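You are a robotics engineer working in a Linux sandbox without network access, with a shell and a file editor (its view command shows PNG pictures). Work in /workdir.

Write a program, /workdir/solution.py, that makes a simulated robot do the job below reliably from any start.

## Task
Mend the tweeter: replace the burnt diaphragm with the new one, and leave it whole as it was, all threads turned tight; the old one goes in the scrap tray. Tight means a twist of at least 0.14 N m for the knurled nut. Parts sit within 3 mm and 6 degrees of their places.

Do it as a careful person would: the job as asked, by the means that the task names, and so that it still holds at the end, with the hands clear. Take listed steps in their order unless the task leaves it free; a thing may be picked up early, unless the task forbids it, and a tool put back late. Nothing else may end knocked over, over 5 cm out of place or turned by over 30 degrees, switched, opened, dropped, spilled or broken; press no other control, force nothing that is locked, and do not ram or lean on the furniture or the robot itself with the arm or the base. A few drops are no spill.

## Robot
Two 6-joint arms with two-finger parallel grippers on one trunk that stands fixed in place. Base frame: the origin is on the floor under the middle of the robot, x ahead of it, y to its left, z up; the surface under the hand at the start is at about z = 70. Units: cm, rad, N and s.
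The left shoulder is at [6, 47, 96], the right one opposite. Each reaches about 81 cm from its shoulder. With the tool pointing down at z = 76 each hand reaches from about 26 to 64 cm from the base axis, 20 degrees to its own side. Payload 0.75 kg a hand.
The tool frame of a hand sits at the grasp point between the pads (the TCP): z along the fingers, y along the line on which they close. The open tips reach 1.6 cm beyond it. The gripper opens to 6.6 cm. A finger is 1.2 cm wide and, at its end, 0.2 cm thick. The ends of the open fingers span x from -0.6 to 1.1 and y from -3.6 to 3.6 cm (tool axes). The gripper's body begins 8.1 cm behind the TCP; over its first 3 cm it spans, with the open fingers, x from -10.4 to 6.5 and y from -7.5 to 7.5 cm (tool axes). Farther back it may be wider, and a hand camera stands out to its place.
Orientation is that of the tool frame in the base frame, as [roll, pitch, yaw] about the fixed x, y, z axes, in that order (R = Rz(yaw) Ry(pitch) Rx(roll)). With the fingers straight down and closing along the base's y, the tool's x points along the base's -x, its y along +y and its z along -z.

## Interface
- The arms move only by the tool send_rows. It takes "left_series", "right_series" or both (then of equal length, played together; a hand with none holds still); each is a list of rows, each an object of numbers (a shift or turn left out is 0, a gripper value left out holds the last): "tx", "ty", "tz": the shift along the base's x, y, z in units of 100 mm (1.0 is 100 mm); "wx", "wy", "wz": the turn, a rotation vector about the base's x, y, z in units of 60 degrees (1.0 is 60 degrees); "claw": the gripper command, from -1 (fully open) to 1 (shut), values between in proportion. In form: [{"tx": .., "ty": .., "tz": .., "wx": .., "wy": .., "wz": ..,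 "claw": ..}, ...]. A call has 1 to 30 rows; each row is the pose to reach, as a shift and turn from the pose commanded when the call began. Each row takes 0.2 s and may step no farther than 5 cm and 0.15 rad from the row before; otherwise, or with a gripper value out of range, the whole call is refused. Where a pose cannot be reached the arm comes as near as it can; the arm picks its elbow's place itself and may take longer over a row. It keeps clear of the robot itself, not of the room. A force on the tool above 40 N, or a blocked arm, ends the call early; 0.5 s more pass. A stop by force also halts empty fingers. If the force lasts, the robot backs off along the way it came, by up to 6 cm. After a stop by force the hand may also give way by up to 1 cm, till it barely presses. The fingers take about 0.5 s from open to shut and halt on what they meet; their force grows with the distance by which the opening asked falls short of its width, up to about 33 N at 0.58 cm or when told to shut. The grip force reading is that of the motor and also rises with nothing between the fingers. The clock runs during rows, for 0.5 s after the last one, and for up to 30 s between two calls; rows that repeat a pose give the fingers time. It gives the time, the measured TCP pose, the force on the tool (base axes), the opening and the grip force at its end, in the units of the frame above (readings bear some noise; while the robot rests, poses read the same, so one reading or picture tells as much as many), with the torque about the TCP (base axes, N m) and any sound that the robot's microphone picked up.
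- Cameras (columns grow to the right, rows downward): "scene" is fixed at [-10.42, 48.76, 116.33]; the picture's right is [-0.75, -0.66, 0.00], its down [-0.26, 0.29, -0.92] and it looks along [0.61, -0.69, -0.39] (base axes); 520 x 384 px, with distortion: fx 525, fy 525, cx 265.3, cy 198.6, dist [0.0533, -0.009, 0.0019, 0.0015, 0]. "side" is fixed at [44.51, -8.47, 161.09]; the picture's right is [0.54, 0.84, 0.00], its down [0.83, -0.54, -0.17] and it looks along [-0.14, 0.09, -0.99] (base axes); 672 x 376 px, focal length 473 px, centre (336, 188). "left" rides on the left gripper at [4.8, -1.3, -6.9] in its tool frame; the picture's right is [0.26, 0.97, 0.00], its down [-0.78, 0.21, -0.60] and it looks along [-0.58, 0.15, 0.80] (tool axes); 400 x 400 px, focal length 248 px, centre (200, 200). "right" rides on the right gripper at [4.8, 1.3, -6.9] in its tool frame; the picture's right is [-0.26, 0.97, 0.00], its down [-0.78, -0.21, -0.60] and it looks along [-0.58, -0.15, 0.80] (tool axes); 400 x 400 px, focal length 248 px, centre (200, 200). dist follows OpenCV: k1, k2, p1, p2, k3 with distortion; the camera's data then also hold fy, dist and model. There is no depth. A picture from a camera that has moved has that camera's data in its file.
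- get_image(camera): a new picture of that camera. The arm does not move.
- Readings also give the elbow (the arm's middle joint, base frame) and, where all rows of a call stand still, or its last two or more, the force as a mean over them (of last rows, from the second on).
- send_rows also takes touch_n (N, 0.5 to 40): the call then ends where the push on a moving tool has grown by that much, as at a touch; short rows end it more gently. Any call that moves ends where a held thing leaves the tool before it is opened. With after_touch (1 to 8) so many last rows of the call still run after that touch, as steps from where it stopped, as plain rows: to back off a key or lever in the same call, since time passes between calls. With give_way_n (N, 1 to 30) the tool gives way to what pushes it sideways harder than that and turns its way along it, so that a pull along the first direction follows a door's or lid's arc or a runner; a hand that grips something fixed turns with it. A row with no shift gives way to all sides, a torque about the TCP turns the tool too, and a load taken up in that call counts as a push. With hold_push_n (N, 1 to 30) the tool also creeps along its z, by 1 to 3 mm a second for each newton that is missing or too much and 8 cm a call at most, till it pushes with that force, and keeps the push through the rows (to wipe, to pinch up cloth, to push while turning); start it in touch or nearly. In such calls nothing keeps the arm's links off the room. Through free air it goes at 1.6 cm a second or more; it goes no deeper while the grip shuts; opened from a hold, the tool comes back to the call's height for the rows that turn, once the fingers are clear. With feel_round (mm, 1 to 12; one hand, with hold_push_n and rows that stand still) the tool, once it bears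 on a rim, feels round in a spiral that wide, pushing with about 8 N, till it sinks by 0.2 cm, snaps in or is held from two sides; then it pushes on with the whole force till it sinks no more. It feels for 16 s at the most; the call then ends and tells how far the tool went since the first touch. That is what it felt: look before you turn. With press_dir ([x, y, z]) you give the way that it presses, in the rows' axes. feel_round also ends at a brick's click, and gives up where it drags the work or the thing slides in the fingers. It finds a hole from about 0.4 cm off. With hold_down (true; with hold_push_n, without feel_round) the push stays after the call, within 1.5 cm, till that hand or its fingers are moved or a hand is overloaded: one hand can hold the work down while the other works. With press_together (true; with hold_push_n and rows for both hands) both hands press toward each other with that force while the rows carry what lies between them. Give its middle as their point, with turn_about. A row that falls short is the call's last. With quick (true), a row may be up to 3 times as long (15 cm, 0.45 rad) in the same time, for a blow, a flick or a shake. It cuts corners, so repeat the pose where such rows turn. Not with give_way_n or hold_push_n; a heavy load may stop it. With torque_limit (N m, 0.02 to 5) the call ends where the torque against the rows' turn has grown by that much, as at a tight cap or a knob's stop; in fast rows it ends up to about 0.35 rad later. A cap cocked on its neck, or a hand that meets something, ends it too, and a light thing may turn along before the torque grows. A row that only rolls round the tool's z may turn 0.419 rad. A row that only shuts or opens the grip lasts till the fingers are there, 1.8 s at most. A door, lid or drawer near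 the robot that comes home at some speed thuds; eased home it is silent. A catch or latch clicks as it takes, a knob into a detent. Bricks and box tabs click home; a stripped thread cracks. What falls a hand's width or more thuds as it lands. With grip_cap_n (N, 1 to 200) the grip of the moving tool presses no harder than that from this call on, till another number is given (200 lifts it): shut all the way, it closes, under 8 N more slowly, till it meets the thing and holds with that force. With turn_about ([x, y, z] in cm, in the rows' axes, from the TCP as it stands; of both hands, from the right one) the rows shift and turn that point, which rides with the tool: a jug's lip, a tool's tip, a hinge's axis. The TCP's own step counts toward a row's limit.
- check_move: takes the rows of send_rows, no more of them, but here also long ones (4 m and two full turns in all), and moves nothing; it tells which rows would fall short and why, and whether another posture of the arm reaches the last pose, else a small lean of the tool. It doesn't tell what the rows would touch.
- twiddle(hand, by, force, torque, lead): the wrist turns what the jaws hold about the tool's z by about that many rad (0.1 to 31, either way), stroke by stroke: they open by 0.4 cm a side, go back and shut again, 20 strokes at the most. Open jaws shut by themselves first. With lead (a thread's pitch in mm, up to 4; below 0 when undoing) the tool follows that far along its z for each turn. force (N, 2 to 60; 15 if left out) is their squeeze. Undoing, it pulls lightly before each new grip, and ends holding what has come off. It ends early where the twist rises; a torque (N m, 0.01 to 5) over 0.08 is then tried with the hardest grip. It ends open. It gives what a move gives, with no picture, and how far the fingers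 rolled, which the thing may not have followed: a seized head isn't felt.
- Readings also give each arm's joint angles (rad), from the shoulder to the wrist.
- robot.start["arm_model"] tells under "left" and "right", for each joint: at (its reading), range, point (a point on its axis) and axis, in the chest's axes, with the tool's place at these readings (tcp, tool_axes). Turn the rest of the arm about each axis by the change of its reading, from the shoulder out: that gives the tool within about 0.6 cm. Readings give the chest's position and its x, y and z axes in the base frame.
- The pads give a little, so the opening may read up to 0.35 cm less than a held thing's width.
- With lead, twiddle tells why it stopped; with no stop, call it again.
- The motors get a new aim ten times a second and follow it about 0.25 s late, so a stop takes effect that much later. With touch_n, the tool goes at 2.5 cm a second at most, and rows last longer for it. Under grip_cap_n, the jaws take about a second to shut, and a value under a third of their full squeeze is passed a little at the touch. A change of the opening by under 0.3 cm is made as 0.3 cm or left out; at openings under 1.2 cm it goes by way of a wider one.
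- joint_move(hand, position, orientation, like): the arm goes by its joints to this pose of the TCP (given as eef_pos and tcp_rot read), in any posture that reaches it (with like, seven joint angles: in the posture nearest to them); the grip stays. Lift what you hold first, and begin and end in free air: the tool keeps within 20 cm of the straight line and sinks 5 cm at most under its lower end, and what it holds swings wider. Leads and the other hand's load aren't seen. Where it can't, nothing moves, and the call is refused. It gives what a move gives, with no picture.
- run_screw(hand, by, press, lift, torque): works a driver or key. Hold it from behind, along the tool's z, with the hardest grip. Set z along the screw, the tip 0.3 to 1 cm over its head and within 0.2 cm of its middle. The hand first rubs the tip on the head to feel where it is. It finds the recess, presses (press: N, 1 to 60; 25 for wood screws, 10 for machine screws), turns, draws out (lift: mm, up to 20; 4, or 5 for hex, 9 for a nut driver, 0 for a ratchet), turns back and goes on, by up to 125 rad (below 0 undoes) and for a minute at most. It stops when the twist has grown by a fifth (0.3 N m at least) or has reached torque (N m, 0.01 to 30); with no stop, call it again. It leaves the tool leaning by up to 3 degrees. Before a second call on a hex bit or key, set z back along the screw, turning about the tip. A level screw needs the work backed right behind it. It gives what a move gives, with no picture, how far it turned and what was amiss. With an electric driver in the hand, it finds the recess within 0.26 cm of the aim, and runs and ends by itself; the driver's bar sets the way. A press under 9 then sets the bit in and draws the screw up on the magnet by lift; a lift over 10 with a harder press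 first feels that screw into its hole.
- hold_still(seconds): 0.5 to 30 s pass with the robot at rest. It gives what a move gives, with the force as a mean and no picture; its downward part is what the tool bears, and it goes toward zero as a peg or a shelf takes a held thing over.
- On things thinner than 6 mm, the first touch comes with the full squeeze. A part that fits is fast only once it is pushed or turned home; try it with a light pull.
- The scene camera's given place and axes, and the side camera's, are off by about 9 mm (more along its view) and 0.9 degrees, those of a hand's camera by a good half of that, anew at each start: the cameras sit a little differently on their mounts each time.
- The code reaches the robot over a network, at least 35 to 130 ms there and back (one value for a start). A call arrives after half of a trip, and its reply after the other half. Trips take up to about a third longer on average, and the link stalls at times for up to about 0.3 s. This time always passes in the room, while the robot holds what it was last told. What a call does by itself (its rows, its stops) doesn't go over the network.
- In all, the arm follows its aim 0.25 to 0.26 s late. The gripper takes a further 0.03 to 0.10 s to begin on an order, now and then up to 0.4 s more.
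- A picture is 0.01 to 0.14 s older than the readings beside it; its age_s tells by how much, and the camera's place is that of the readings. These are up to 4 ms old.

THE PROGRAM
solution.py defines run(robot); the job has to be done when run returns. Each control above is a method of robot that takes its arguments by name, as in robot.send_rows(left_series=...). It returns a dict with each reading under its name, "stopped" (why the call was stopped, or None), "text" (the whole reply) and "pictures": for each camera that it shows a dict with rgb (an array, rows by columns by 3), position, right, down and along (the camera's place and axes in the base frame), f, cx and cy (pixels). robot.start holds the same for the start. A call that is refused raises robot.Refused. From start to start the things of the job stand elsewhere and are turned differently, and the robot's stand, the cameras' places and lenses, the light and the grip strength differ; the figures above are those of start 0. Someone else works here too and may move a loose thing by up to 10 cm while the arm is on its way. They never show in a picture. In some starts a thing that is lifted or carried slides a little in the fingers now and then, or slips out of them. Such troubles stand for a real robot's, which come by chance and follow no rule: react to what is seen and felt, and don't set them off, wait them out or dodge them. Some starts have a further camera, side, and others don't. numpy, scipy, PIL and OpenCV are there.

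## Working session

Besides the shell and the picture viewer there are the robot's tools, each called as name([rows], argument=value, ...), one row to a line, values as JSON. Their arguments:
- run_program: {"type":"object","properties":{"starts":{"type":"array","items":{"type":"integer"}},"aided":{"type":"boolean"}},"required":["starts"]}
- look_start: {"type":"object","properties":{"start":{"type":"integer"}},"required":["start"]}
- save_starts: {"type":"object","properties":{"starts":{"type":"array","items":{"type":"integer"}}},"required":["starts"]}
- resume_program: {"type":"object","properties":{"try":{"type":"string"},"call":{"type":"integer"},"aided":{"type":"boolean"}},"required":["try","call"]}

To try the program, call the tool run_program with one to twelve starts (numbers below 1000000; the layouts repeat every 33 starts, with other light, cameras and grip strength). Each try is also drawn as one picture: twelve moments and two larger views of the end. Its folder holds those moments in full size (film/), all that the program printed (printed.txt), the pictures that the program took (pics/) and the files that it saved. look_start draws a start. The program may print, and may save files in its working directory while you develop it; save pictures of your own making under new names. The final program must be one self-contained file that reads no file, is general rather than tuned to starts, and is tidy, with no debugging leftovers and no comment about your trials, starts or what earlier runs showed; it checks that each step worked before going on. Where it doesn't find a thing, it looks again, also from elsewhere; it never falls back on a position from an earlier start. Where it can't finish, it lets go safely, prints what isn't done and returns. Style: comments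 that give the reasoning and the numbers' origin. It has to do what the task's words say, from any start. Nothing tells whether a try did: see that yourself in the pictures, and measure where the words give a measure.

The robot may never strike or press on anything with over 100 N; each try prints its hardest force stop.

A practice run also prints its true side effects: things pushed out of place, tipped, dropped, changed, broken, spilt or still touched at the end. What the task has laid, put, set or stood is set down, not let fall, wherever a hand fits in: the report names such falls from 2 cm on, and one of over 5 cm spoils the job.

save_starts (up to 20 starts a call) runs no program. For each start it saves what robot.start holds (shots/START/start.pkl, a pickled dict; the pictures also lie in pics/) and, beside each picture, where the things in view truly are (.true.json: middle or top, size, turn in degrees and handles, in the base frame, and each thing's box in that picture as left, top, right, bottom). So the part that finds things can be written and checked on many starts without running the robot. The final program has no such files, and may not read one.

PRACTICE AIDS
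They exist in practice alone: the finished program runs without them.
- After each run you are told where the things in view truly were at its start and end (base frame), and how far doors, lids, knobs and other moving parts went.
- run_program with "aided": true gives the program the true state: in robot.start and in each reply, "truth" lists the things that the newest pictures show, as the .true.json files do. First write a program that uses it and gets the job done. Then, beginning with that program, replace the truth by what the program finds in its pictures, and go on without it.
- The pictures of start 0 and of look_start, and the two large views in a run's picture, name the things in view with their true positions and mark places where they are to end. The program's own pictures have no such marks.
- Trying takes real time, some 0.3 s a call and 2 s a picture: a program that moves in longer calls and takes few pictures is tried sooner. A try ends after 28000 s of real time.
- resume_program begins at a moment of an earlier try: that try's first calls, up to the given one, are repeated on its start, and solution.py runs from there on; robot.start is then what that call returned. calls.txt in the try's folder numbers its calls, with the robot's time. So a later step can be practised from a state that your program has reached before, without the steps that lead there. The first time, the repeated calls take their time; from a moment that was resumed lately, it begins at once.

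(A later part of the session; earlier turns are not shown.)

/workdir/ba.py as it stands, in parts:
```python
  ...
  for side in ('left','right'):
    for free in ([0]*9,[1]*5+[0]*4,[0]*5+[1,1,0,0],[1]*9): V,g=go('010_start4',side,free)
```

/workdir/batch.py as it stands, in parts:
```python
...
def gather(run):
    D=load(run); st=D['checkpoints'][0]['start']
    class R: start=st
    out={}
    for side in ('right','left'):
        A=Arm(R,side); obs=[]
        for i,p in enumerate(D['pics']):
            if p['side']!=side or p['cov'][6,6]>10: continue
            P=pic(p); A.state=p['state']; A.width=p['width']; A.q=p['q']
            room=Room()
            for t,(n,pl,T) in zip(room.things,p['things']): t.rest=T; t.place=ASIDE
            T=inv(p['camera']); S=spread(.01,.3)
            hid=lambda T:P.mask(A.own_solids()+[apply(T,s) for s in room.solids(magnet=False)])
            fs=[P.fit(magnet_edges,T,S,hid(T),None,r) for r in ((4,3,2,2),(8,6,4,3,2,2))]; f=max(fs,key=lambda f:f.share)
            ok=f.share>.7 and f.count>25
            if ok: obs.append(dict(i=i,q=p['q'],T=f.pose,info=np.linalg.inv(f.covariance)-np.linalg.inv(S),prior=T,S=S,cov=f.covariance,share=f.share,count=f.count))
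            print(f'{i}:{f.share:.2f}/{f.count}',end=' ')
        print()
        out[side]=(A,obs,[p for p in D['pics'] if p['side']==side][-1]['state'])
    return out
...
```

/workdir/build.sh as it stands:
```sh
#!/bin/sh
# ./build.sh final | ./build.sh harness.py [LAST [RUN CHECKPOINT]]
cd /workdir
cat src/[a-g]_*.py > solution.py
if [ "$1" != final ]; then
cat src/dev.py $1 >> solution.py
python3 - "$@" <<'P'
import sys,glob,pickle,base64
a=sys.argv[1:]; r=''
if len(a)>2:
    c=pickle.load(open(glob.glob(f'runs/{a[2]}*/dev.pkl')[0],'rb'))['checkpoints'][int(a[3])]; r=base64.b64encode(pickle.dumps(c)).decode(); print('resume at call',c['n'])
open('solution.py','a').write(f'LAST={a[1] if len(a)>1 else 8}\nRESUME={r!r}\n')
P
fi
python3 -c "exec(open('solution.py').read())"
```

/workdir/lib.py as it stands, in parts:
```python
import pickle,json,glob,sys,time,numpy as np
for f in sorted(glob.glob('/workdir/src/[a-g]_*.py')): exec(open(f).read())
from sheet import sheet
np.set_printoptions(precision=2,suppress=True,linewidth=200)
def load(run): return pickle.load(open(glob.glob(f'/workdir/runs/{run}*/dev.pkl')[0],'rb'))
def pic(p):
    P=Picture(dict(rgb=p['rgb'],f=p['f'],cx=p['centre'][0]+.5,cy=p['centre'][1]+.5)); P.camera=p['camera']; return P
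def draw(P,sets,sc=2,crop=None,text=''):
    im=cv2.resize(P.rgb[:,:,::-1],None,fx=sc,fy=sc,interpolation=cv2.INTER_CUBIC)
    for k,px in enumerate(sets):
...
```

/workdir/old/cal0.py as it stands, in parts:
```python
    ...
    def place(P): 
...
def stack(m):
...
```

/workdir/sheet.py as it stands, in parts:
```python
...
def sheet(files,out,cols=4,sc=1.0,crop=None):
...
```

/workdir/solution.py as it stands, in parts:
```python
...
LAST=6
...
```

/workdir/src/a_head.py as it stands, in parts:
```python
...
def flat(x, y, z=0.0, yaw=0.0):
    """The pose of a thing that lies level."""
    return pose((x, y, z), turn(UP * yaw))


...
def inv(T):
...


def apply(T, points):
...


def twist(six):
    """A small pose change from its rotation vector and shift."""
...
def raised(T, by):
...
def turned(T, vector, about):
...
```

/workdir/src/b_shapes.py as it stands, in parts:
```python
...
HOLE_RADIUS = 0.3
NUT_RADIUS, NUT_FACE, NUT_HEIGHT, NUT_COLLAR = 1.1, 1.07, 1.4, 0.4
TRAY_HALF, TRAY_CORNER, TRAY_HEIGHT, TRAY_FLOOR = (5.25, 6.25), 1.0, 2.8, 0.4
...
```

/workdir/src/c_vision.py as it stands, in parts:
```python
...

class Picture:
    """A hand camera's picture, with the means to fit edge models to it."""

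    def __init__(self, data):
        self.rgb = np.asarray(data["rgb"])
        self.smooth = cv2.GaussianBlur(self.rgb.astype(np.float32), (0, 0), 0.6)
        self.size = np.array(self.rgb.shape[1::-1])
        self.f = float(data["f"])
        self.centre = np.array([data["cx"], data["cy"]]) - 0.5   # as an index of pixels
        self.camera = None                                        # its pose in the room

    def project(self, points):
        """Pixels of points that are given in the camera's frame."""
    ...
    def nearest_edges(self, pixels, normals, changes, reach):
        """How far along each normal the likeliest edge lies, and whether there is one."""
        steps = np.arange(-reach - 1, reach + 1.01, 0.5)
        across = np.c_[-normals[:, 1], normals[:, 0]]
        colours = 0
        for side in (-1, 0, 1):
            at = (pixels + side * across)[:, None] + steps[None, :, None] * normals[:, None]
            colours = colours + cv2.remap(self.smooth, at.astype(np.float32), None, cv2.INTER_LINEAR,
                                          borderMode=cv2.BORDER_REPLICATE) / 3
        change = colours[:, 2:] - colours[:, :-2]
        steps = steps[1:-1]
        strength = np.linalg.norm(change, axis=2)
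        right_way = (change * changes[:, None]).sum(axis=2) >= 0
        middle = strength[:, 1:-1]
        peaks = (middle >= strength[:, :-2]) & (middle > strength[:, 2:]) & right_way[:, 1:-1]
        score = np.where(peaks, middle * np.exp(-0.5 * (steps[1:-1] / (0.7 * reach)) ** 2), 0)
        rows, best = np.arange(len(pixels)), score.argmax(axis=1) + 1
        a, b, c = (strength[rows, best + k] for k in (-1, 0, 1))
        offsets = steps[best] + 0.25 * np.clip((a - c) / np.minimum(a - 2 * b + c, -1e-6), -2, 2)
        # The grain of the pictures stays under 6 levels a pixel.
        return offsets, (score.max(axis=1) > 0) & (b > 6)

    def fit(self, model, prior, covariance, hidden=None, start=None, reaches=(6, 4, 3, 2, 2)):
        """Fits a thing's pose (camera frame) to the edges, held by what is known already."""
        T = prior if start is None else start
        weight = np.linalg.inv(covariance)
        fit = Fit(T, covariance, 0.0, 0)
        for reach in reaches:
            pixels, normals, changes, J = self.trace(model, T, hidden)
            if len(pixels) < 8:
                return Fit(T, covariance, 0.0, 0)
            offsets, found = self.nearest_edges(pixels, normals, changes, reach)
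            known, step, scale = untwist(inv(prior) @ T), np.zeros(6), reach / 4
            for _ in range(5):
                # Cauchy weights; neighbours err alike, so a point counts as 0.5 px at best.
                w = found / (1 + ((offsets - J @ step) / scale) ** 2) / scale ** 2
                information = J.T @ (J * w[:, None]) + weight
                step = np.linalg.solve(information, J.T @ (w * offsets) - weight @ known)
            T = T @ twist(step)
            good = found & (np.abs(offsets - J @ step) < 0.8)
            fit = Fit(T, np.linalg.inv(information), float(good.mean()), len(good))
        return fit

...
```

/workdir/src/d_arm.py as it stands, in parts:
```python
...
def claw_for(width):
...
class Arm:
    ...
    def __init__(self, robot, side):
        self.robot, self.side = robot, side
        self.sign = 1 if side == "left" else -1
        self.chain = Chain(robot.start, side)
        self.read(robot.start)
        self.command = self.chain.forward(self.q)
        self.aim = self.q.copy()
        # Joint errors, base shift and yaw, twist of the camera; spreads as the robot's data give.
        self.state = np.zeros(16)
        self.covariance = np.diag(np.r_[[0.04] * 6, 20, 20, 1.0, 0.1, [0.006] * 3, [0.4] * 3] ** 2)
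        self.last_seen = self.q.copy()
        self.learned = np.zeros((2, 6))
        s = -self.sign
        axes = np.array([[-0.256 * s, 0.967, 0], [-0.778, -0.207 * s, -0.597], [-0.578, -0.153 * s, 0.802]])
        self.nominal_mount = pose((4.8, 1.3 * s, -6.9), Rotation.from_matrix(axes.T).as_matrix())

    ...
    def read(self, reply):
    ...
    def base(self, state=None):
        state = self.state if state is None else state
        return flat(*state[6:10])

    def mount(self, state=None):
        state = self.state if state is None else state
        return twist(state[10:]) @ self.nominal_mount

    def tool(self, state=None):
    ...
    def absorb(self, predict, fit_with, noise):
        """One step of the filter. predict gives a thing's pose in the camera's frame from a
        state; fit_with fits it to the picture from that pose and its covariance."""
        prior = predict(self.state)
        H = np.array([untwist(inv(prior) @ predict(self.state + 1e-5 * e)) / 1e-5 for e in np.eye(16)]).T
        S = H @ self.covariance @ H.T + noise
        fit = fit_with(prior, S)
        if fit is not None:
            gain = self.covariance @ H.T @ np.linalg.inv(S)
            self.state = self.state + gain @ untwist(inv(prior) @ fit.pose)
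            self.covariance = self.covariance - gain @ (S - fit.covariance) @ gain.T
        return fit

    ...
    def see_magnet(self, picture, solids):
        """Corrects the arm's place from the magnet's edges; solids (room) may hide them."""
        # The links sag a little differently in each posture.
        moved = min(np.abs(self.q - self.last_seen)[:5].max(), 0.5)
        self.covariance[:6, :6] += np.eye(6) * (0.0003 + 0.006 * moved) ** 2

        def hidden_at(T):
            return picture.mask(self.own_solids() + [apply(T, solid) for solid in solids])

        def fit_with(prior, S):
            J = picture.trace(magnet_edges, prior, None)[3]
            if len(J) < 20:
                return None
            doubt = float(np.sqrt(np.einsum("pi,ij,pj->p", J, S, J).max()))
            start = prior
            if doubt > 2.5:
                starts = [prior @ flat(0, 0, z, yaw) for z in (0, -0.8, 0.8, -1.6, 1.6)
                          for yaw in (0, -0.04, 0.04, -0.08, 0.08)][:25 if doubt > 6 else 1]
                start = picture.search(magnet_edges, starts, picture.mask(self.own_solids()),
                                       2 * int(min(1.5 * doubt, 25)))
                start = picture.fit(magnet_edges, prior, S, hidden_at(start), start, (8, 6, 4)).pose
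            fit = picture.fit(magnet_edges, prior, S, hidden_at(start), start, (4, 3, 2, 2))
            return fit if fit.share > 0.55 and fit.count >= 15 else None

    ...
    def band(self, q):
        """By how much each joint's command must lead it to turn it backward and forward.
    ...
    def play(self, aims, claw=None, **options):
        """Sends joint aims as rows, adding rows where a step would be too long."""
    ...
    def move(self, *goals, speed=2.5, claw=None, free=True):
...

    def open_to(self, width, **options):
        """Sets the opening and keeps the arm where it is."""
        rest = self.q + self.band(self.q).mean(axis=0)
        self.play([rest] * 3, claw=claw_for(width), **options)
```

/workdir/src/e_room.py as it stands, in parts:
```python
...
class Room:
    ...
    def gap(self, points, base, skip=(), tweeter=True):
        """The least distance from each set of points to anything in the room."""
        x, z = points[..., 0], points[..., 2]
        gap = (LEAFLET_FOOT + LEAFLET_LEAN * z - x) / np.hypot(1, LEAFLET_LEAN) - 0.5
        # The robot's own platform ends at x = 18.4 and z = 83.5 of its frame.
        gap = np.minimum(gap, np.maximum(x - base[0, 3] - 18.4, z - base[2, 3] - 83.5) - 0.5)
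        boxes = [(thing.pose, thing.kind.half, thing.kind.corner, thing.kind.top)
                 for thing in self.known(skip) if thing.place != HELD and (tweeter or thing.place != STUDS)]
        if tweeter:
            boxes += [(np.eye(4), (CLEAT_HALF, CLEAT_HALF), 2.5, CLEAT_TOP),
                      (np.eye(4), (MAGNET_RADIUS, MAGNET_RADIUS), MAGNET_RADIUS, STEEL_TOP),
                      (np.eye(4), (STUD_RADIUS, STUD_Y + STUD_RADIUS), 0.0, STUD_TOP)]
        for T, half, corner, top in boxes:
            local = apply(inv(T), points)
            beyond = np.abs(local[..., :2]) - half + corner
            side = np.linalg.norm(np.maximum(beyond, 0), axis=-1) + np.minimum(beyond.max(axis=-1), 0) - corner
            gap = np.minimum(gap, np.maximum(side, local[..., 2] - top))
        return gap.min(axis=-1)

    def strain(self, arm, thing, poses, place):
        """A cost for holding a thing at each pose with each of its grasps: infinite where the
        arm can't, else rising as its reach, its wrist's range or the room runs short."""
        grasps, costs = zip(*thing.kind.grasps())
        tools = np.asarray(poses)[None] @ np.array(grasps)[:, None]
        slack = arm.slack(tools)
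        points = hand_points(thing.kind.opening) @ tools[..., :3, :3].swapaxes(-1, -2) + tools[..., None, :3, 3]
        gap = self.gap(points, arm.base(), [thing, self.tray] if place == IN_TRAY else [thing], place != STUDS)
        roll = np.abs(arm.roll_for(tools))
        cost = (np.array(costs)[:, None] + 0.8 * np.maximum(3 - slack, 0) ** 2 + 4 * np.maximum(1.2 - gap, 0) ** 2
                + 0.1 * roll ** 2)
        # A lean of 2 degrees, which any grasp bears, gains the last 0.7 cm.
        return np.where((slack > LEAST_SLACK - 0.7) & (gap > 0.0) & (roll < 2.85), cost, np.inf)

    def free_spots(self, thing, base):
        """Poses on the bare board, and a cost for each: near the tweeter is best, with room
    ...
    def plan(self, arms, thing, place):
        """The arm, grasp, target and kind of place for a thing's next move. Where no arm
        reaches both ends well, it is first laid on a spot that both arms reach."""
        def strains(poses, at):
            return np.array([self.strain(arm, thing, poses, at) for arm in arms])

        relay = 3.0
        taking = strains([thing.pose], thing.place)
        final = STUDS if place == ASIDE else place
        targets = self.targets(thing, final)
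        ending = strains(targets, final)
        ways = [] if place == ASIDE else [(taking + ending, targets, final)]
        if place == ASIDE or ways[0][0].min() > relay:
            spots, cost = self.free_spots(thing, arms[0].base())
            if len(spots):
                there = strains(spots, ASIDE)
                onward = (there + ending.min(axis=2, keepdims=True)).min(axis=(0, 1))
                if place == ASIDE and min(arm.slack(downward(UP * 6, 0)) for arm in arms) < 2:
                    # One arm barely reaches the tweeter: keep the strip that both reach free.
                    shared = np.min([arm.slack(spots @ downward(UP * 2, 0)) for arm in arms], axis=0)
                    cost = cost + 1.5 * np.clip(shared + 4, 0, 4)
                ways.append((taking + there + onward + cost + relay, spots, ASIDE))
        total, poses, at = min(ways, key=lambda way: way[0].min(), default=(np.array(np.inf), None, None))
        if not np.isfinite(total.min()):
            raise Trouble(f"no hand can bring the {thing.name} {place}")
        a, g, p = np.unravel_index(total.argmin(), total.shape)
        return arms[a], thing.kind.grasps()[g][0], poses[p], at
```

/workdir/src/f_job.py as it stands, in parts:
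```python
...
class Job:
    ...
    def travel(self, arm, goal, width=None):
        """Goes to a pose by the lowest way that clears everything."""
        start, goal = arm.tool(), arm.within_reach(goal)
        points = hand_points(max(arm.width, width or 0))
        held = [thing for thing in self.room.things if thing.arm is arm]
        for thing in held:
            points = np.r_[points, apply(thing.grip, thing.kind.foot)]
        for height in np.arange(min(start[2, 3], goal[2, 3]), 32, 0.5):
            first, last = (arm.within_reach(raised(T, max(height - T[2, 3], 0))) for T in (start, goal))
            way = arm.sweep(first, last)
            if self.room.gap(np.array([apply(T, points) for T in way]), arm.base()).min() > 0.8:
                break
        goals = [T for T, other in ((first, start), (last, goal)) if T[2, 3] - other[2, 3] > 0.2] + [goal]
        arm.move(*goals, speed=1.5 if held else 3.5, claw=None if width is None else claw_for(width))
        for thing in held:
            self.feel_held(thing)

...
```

```bash
cd /workdir
python3 - <<'E'
s=open('src/b_shapes.py').read()
s=s.replace("1.1, 1.07, 1.4, 0.4","1.1, 1.08, 1.4, 0.45")
open('src/b_shapes.py','w').write(s)

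s=open('src/c_vision.py').read()
s=s.replace('''        self.smooth = cv2.GaussianBlur(self.rgb.astype(np.float32), (0, 0), 0.6)
''','''        self.smooth = cv2.GaussianBlur(self.rgb.astype(np.float32), (0, 0), 0.6)
        # A lens blurs light, not levels: only in linear light does an edge stay in its place.
        self.light = cv2.GaussianBlur((self.rgb.astype(np.float32) / 255) ** GAMMA, (0, 0), 0.6)
''')
s=s.replace('''class Picture:''','''GAMMA = 2.2


class Picture:''')
old=s[s.index("        colours = 0\n"):s.index("    def fit(self")]
s=s.replace(old,'''        light = 0
        for side in (-1, 0, 1):
            at = (pixels + side * across)[:, None] + steps[None, :, None] * normals[:, None]
            light = light + cv2.remap(self.light, at.astype(np.float32), None, cv2.INTER_LINEAR,
                                      borderMode=cv2.BORDER_REPLICATE) / 3
        levels = 255 * light ** (1 / GAMMA)
        change = (levels[:, 2:] - levels[:, :-2])[:, 1:-1]
        slope = np.linalg.norm(light[:, 2:] - light[:, :-2], axis=2)
        steps = steps[2:-2]
        peaks = ((slope[:, 1:-1] >= slope[:, :-2]) & (slope[:, 1:-1] > slope[:, 2:])
                 & ((change * changes[:, None]).sum(axis=2) >= 0))
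        strength = np.where(peaks, np.linalg.norm(change, axis=2), 0)
        rows, best = np.arange(len(pixels)), (strength * np.exp(-0.5 * (steps / (0.7 * reach)) ** 2)).argmax(axis=1)
        a, b, c = (slope[rows, best + k] for k in (0, 1, 2))
        offsets = steps[best] + 0.25 * np.clip((a - c) / np.minimum(a - 2 * b + c, -1e-9), -2, 2)
        # The grain of the pictures stays under 5 levels a pixel.
        return offsets, strength[rows, best] > 5

''')
open('src/c_vision.py','w').write(s)

s=open('src/d_arm.py').read()
s=s.replace('''        # Joint errors, base shift and yaw, twist of the camera; spreads as the robot's data give.
        self.state = np.zeros(16)
        self.covariance = np.diag(np.r_[[0.04] * 6, 20, 20, 1.0, 0.1, [0.006] * 3, [0.4] * 3] ** 2)''','''        # Joint errors, base shift and yaw, twist of the camera, lean of the arm's mount.
        self.state = np.zeros(18)
        self.covariance = np.diag(np.r_[[0.035] * 6, 1.5, 1.5, 1.0, 0.06, [0.007] * 3, [0.4] * 3, 0.01, 0.01] ** 2)''')
s=s.replace("        return flat(*state[6:10])","        return flat(*state[6:10]) @ turned(np.eye(4), (*state[16:], 0), self.chain.shoulder)")
s=s.replace("twist(state[10:])","twist(state[10:16])").replace("np.eye(16)","np.eye(len(self.state))")
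s=s.replace("return fit if fit.share > 0.55 and fit.count >= 15 else None","return fit if fit.share > 0.75 and fit.count >= 20 else None")
s=s.replace("(0.0003 + 0.006 * moved) ** 2","(0.0003 + 0.004 * moved) ** 2")
s=s.replace('''    def open_to(self, width, **options):
        """Sets the opening and keeps the arm where it is."""
        rest = self.q + self.band(self.q).mean(axis=0)
        self.play([rest] * 3, claw=claw_for(width), **options)''','''    def rest(self, width=None):
        """Takes all push off the joints, so that the arm stays where it is; may set the opening."""
        rest = self.q + self.band(self.q).mean(axis=0)
        self.play([rest] * (1 if width is None else 3), None if width is None else claw_for(width))

    def land(self, goal):
        """Lowers what is held till it bears: the soft arm then stays above its aim, and
        pushes with some 15 N for each cm."""
        for depth in (0.25, 0.5, 0.75):
            self.move(raised(goal, -depth), speed=0.3, free=False)
            if self.tool()[2, 3] > goal[2, 3] - depth + 0.22:
                return''')
open('src/d_arm.py','w').write(s)

s=open('src/e_room.py').read()
s=s.replace("np.maximum(x - base[0, 3] - 18.4, z - base[2, 3] - 83.5)","np.maximum(x - base[0] - 18.4, z - base[2] - 83.5)")
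s=s.replace("self.gap(points, arm.base(),","self.gap(points, arm.origin(),").replace("self.free_spots(thing, arms[0].base())","self.free_spots(thing, arms[0].origin())")
open('src/e_room.py','w').write(s)
s=open('src/d_arm.py').read()
s=s.replace('''    def mount(self''','''    def origin(self):
        """Where the robot stands in the room."""
        return self.state[6:9]

    def mount(self''')
open('src/d_arm.py','w').write(s)
s=open('src/f_job.py').read()
s=s.replace("for T in way]), arm.base())","for T in way]), arm.origin())")
open('src/f_job.py','w').write(s)
E
sed -i "s/A.state=p\['state'\]/A.state=np.r_[p['state'],0,0][:18]/; s/s0\[10:\]/s0[10:16]/" batch.py; python3 batch.py 010_start4 010_start0 | grep -v '^      '
python3 - <<'E'
from lib import *
def rect(P,z,step=.1):
    X,Y=np.meshgrid(np.arange(-16,9,step),np.arange(-26,26,step),indexing='ij')
    px=P.project(apply(inv(P.camera),np.stack([X,Y,X*0+z],-1))).astype(np.float32)
    return cv2.remap(P.smooth,px,None,cv2.INTER_LINEAR),X,Y
ims=[]
for run,ids in (('010_start4',(5,11,27,34)),('010_start0',(5,11))):
    D=load(run)
    for i in ids:
        P=pic(D['pics'][i]); im,X,Y=rect(P,1.0); b=(X>-12.5)&(X<7.5)&(abs(Y)<22)&(im.sum(-1)>0)
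        L=np.log(im+8); w=np.median(L[b],axis=0); L-=w
        F=np.stack([L[...,1]*.5+.7,(L[...,2]-L[...,1])*.6+.6,(L[...,0]-L[...,1])*.8+.3],-1)
        ims+=[im[::-1,::-1,::-1].astype(np.uint8)]+[np.repeat(np.clip(F[::-1,::-1,k:k+1]*255,0,255).astype(np.uint8),3,-1) for k in (0,1,2)]
sheet(ims,'v/a.png',4)
E
```

```text
0:0.22/55 1:1.00/54 2:1.00/57 3:1.00/84 4:1.00/54 5:1.00/62 12:1.00/59 13:1.00/52 14:0.98/41 15:0.93/29 16:0.96/23 17:1.00/29 18:1.00/29 19:1.00/55 20:0.67/30 21:0.60/40 22:0.98/65 23:1.00/46 24:1.00/46 25:0.89/35 26:0.86/37 27:0.97/72 28:1.00/74 
6:0.52/65 7:1.00/50 8:1.00/58 9:1.00/83 10:1.00/52 11:1.00/62 29:1.00/84 30:0.92/48 31:1.00/50 32:0.70/83 33:0.69/93 34:1.00/109 
010_start4 right 19
  ()                     cost 87 off [ 0.02  0.34 -0.01 -1.06  1.93  4.47] sag [-0.  0.] tilt [0. 0.] len [0. 0. 0.] camrot [-0.27  0.58  0.42]
  ('sag', 'tilt')        cost 84 off [ 0.01  0.32 -0.14 -0.99  1.84  4.39] sag [-0.1   0.04] tilt [-0.32  0.09] len [0. 0. 0.] camrot [-0.24  0.54  0.42]
010_start4 left 9
  ()                     cost 37 off [ 0.04  0.06  0.11  0.21  2.08 -1.46] sag [-0. -0.] tilt [ 0. -0.] len [ 0. -0.  0.] camrot [ 0.31  0.05 -0.02]
  ('sag', 'tilt')        cost 25 off [ 0.    0.08 -0.4  -0.3   2.59 -1.67] sag [-0.06 -0.28] tilt [-0.32  0.64] len [ 0. -0.  0.] camrot [ 0.45 -0.   -0.01]
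0:0.31/54 1:1.00/41 2:1.00/75 3:0.98/86 4:1.00/50 5:1.00/54 12:1.00/55 13:1.00/46 14:1.00/39 15:1.00/11 16:0.88/26 
6:0.60/45 7:1.00/46 8:1.00/60 9:1.00/82 10:1.00/49 11:0.98/44 17:1.00/59 18:0.98/55 19:1.00/63 
010_start0 right 9
  ()                     cost 34 off [-0.01  0.08 -0.33  1.01 -0.42 -2.78] sag [-0.  0.] tilt [ 0. -0.] len [0. 0. 0.] camrot [-0.29  0.45 -0.36]
  ('sag', 'tilt')        cost 28 off [-0.01  1.55 -0.87  0.91 -0.62 -2.77] sag [-0.37  0.46] tilt [ 0.75 -0.31] len [0. 0. 0.] camrot [-0.29  0.47 -0.36]
010_start0 left 8
  ()                     cost 29 off [ 0.01 -0.17  0.27 -0.05  1.59 -2.33] sag [ 0. -0.] tilt [ 0. -0.] len [0. 0. 0.] camrot [ 0.07  0.08 -0.24]
  ('sag', 'tilt')        cost 26 off [ 0.    0.86 -0.02 -0.21  1.75 -2.39] sag [-0.06 -0.02] tilt [-0.87 -0.39] len [0. 0. 0.] camrot [ 0.07  0.1  -0.24]
```

View /workdir/v/a.png

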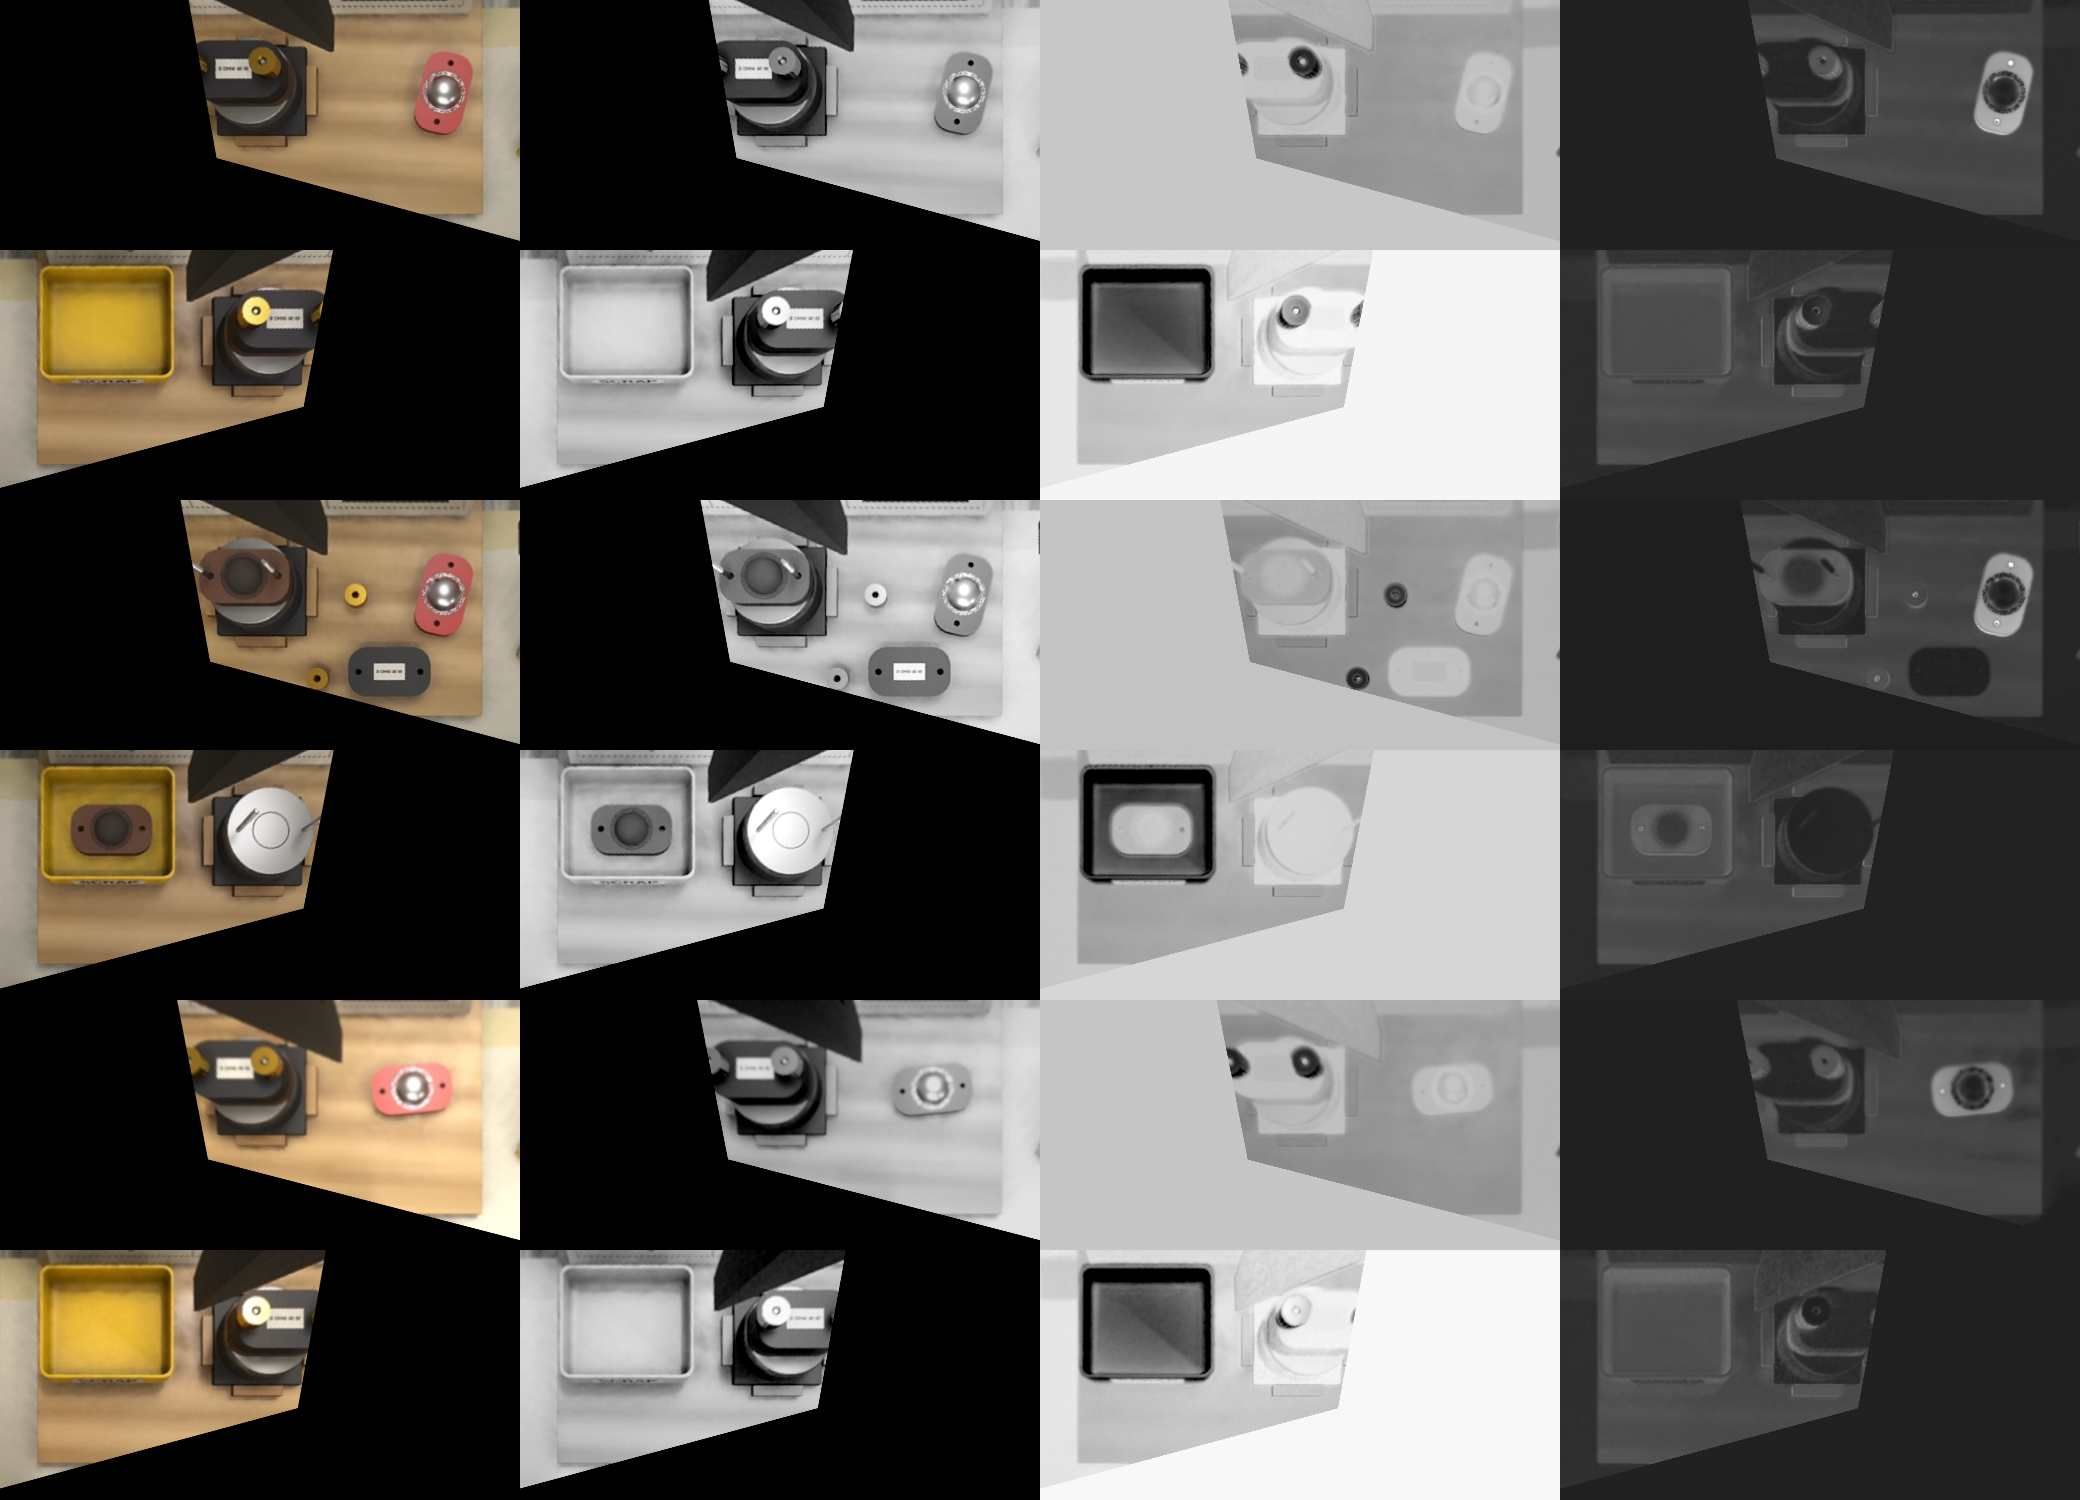

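```bash
cd /workdir && cat src/f_job.py | sed -n 1,80p
```

```text
# ---------------------------------------------------------------- the job

STROKE = 2.85          # rad to either side; the wrist's range is 3.05
NUT_FREE = 0.45        # cm that a nut climbs, in about six turns, before it comes off
SHUT = 0.0


class Job:
    def __init__(self, robot):
        self.robot = robot
        self.arms = [Arm(robot, "right"), Arm(robot, "left")]
        self.room = Room()
        self.working = None

    # ---- seeing

    def look(self, arm):
        picture = arm.picture()
        picture.magnet = arm.see_magnet(picture, self.room.solids(magnet=False))
        return picture

    def hidden(self, arm, picture, thing, height):
        solids = [apply(inv(picture.camera), solid) for solid in self.room.solids([thing], height)]
        return picture.mask(arm.own_solids() + solids)

    def measure(self, arm, picture, thing, expected, doubt, turns=(0.0,), span=0.0):
        """Fits a thing near an expected pose; gives its pose in the room, or None."""
        kind = thing.kind
        prior = inv(picture.camera) @ expected
        if prior[2, 3] < 3:
            return None
        hidden = self.hidden(arm, picture, thing, expected[2, 3] + kind.height)
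        fits = [picture.fit(kind.edges, prior, doubt, hidden, None, (5, 4, 3, 2, 2))]
        if span and fits[0].share < 0.8:
            start = picture.search(kind.edges, [prior @ flat(0, 0, 0, yaw) for yaw in turns], hidden,
                                   2 * int(span * picture.f / prior[2, 3] / 2 + 1))
            fits.append(picture.fit(kind.edges, prior, doubt, hidden, start, (6, 4, 3, 2, 2)))
        fit = max(fits, key=lambda fit: fit.share * fit.count)
        if fit.share < 0.5 or fit.count < 0.3 * len(kind.edges(inv(prior)[:3, 3])):
            return None
        return picture.camera @ fit.pose

    def see_lying(self, arm, picture, thing):
        """Measures a thing that lies about where it was last seen."""
        T = self.measure(arm, picture, thing, thing.pose, spread((0.01, 0.01, 0.002 if thing.kind.round else 0.2), (1, 1, 0.08)),
                         (0.0,) if thing.kind.round else (0, 0.12, -0.12), 1.2)
        if T is None:
            raise Lost(f"the {thing.name} is not where it was")
        thing.rest = flat(*T[:2, 3], thing.rest[2, 3], yaw_of(T))

    def feel_held(self, thing):
        if thing.arm.width < thing.kind.width - 0.7:
            raise Lost(f"the {thing.name} has slipped out of the fingers")

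    def see_held(self, thing):
        """Measures how a thing sits in the fingers. They centre it; it may slide between them
        and swing about the line on which they close."""
        arm = thing.arm
        self.feel_held(thing)
        picture = self.look(arm)
        R = np.kron(np.eye(2), thing.grip[:3, :3])
        doubt = R.T @ spread((0.01, 0.05, 0.002 if thing.kind.round else 0.03), (0.3, 0.06, 0.15)) @ R
        T = self.measure(arm, picture, thing, picture.camera @ inv(arm.mount()) @ thing.grip, doubt, span=0.8)
        if T is not None:
            thing.grip = arm.mount() @ inv(picture.camera) @ T
        return T is not None

    # ---- moving

    def home(self, arm):
        return downward((30, 30 * arm.sign, 97), 0)

    def take_turn(self, arm):
        """Only one hand is over the board at a time."""
        if self.working not in (None, arm):
            self.travel(self.working, self.working.base() @ self.home(self.working))
        self.working = arm

    def travel(self, arm, goal, width=None):
```

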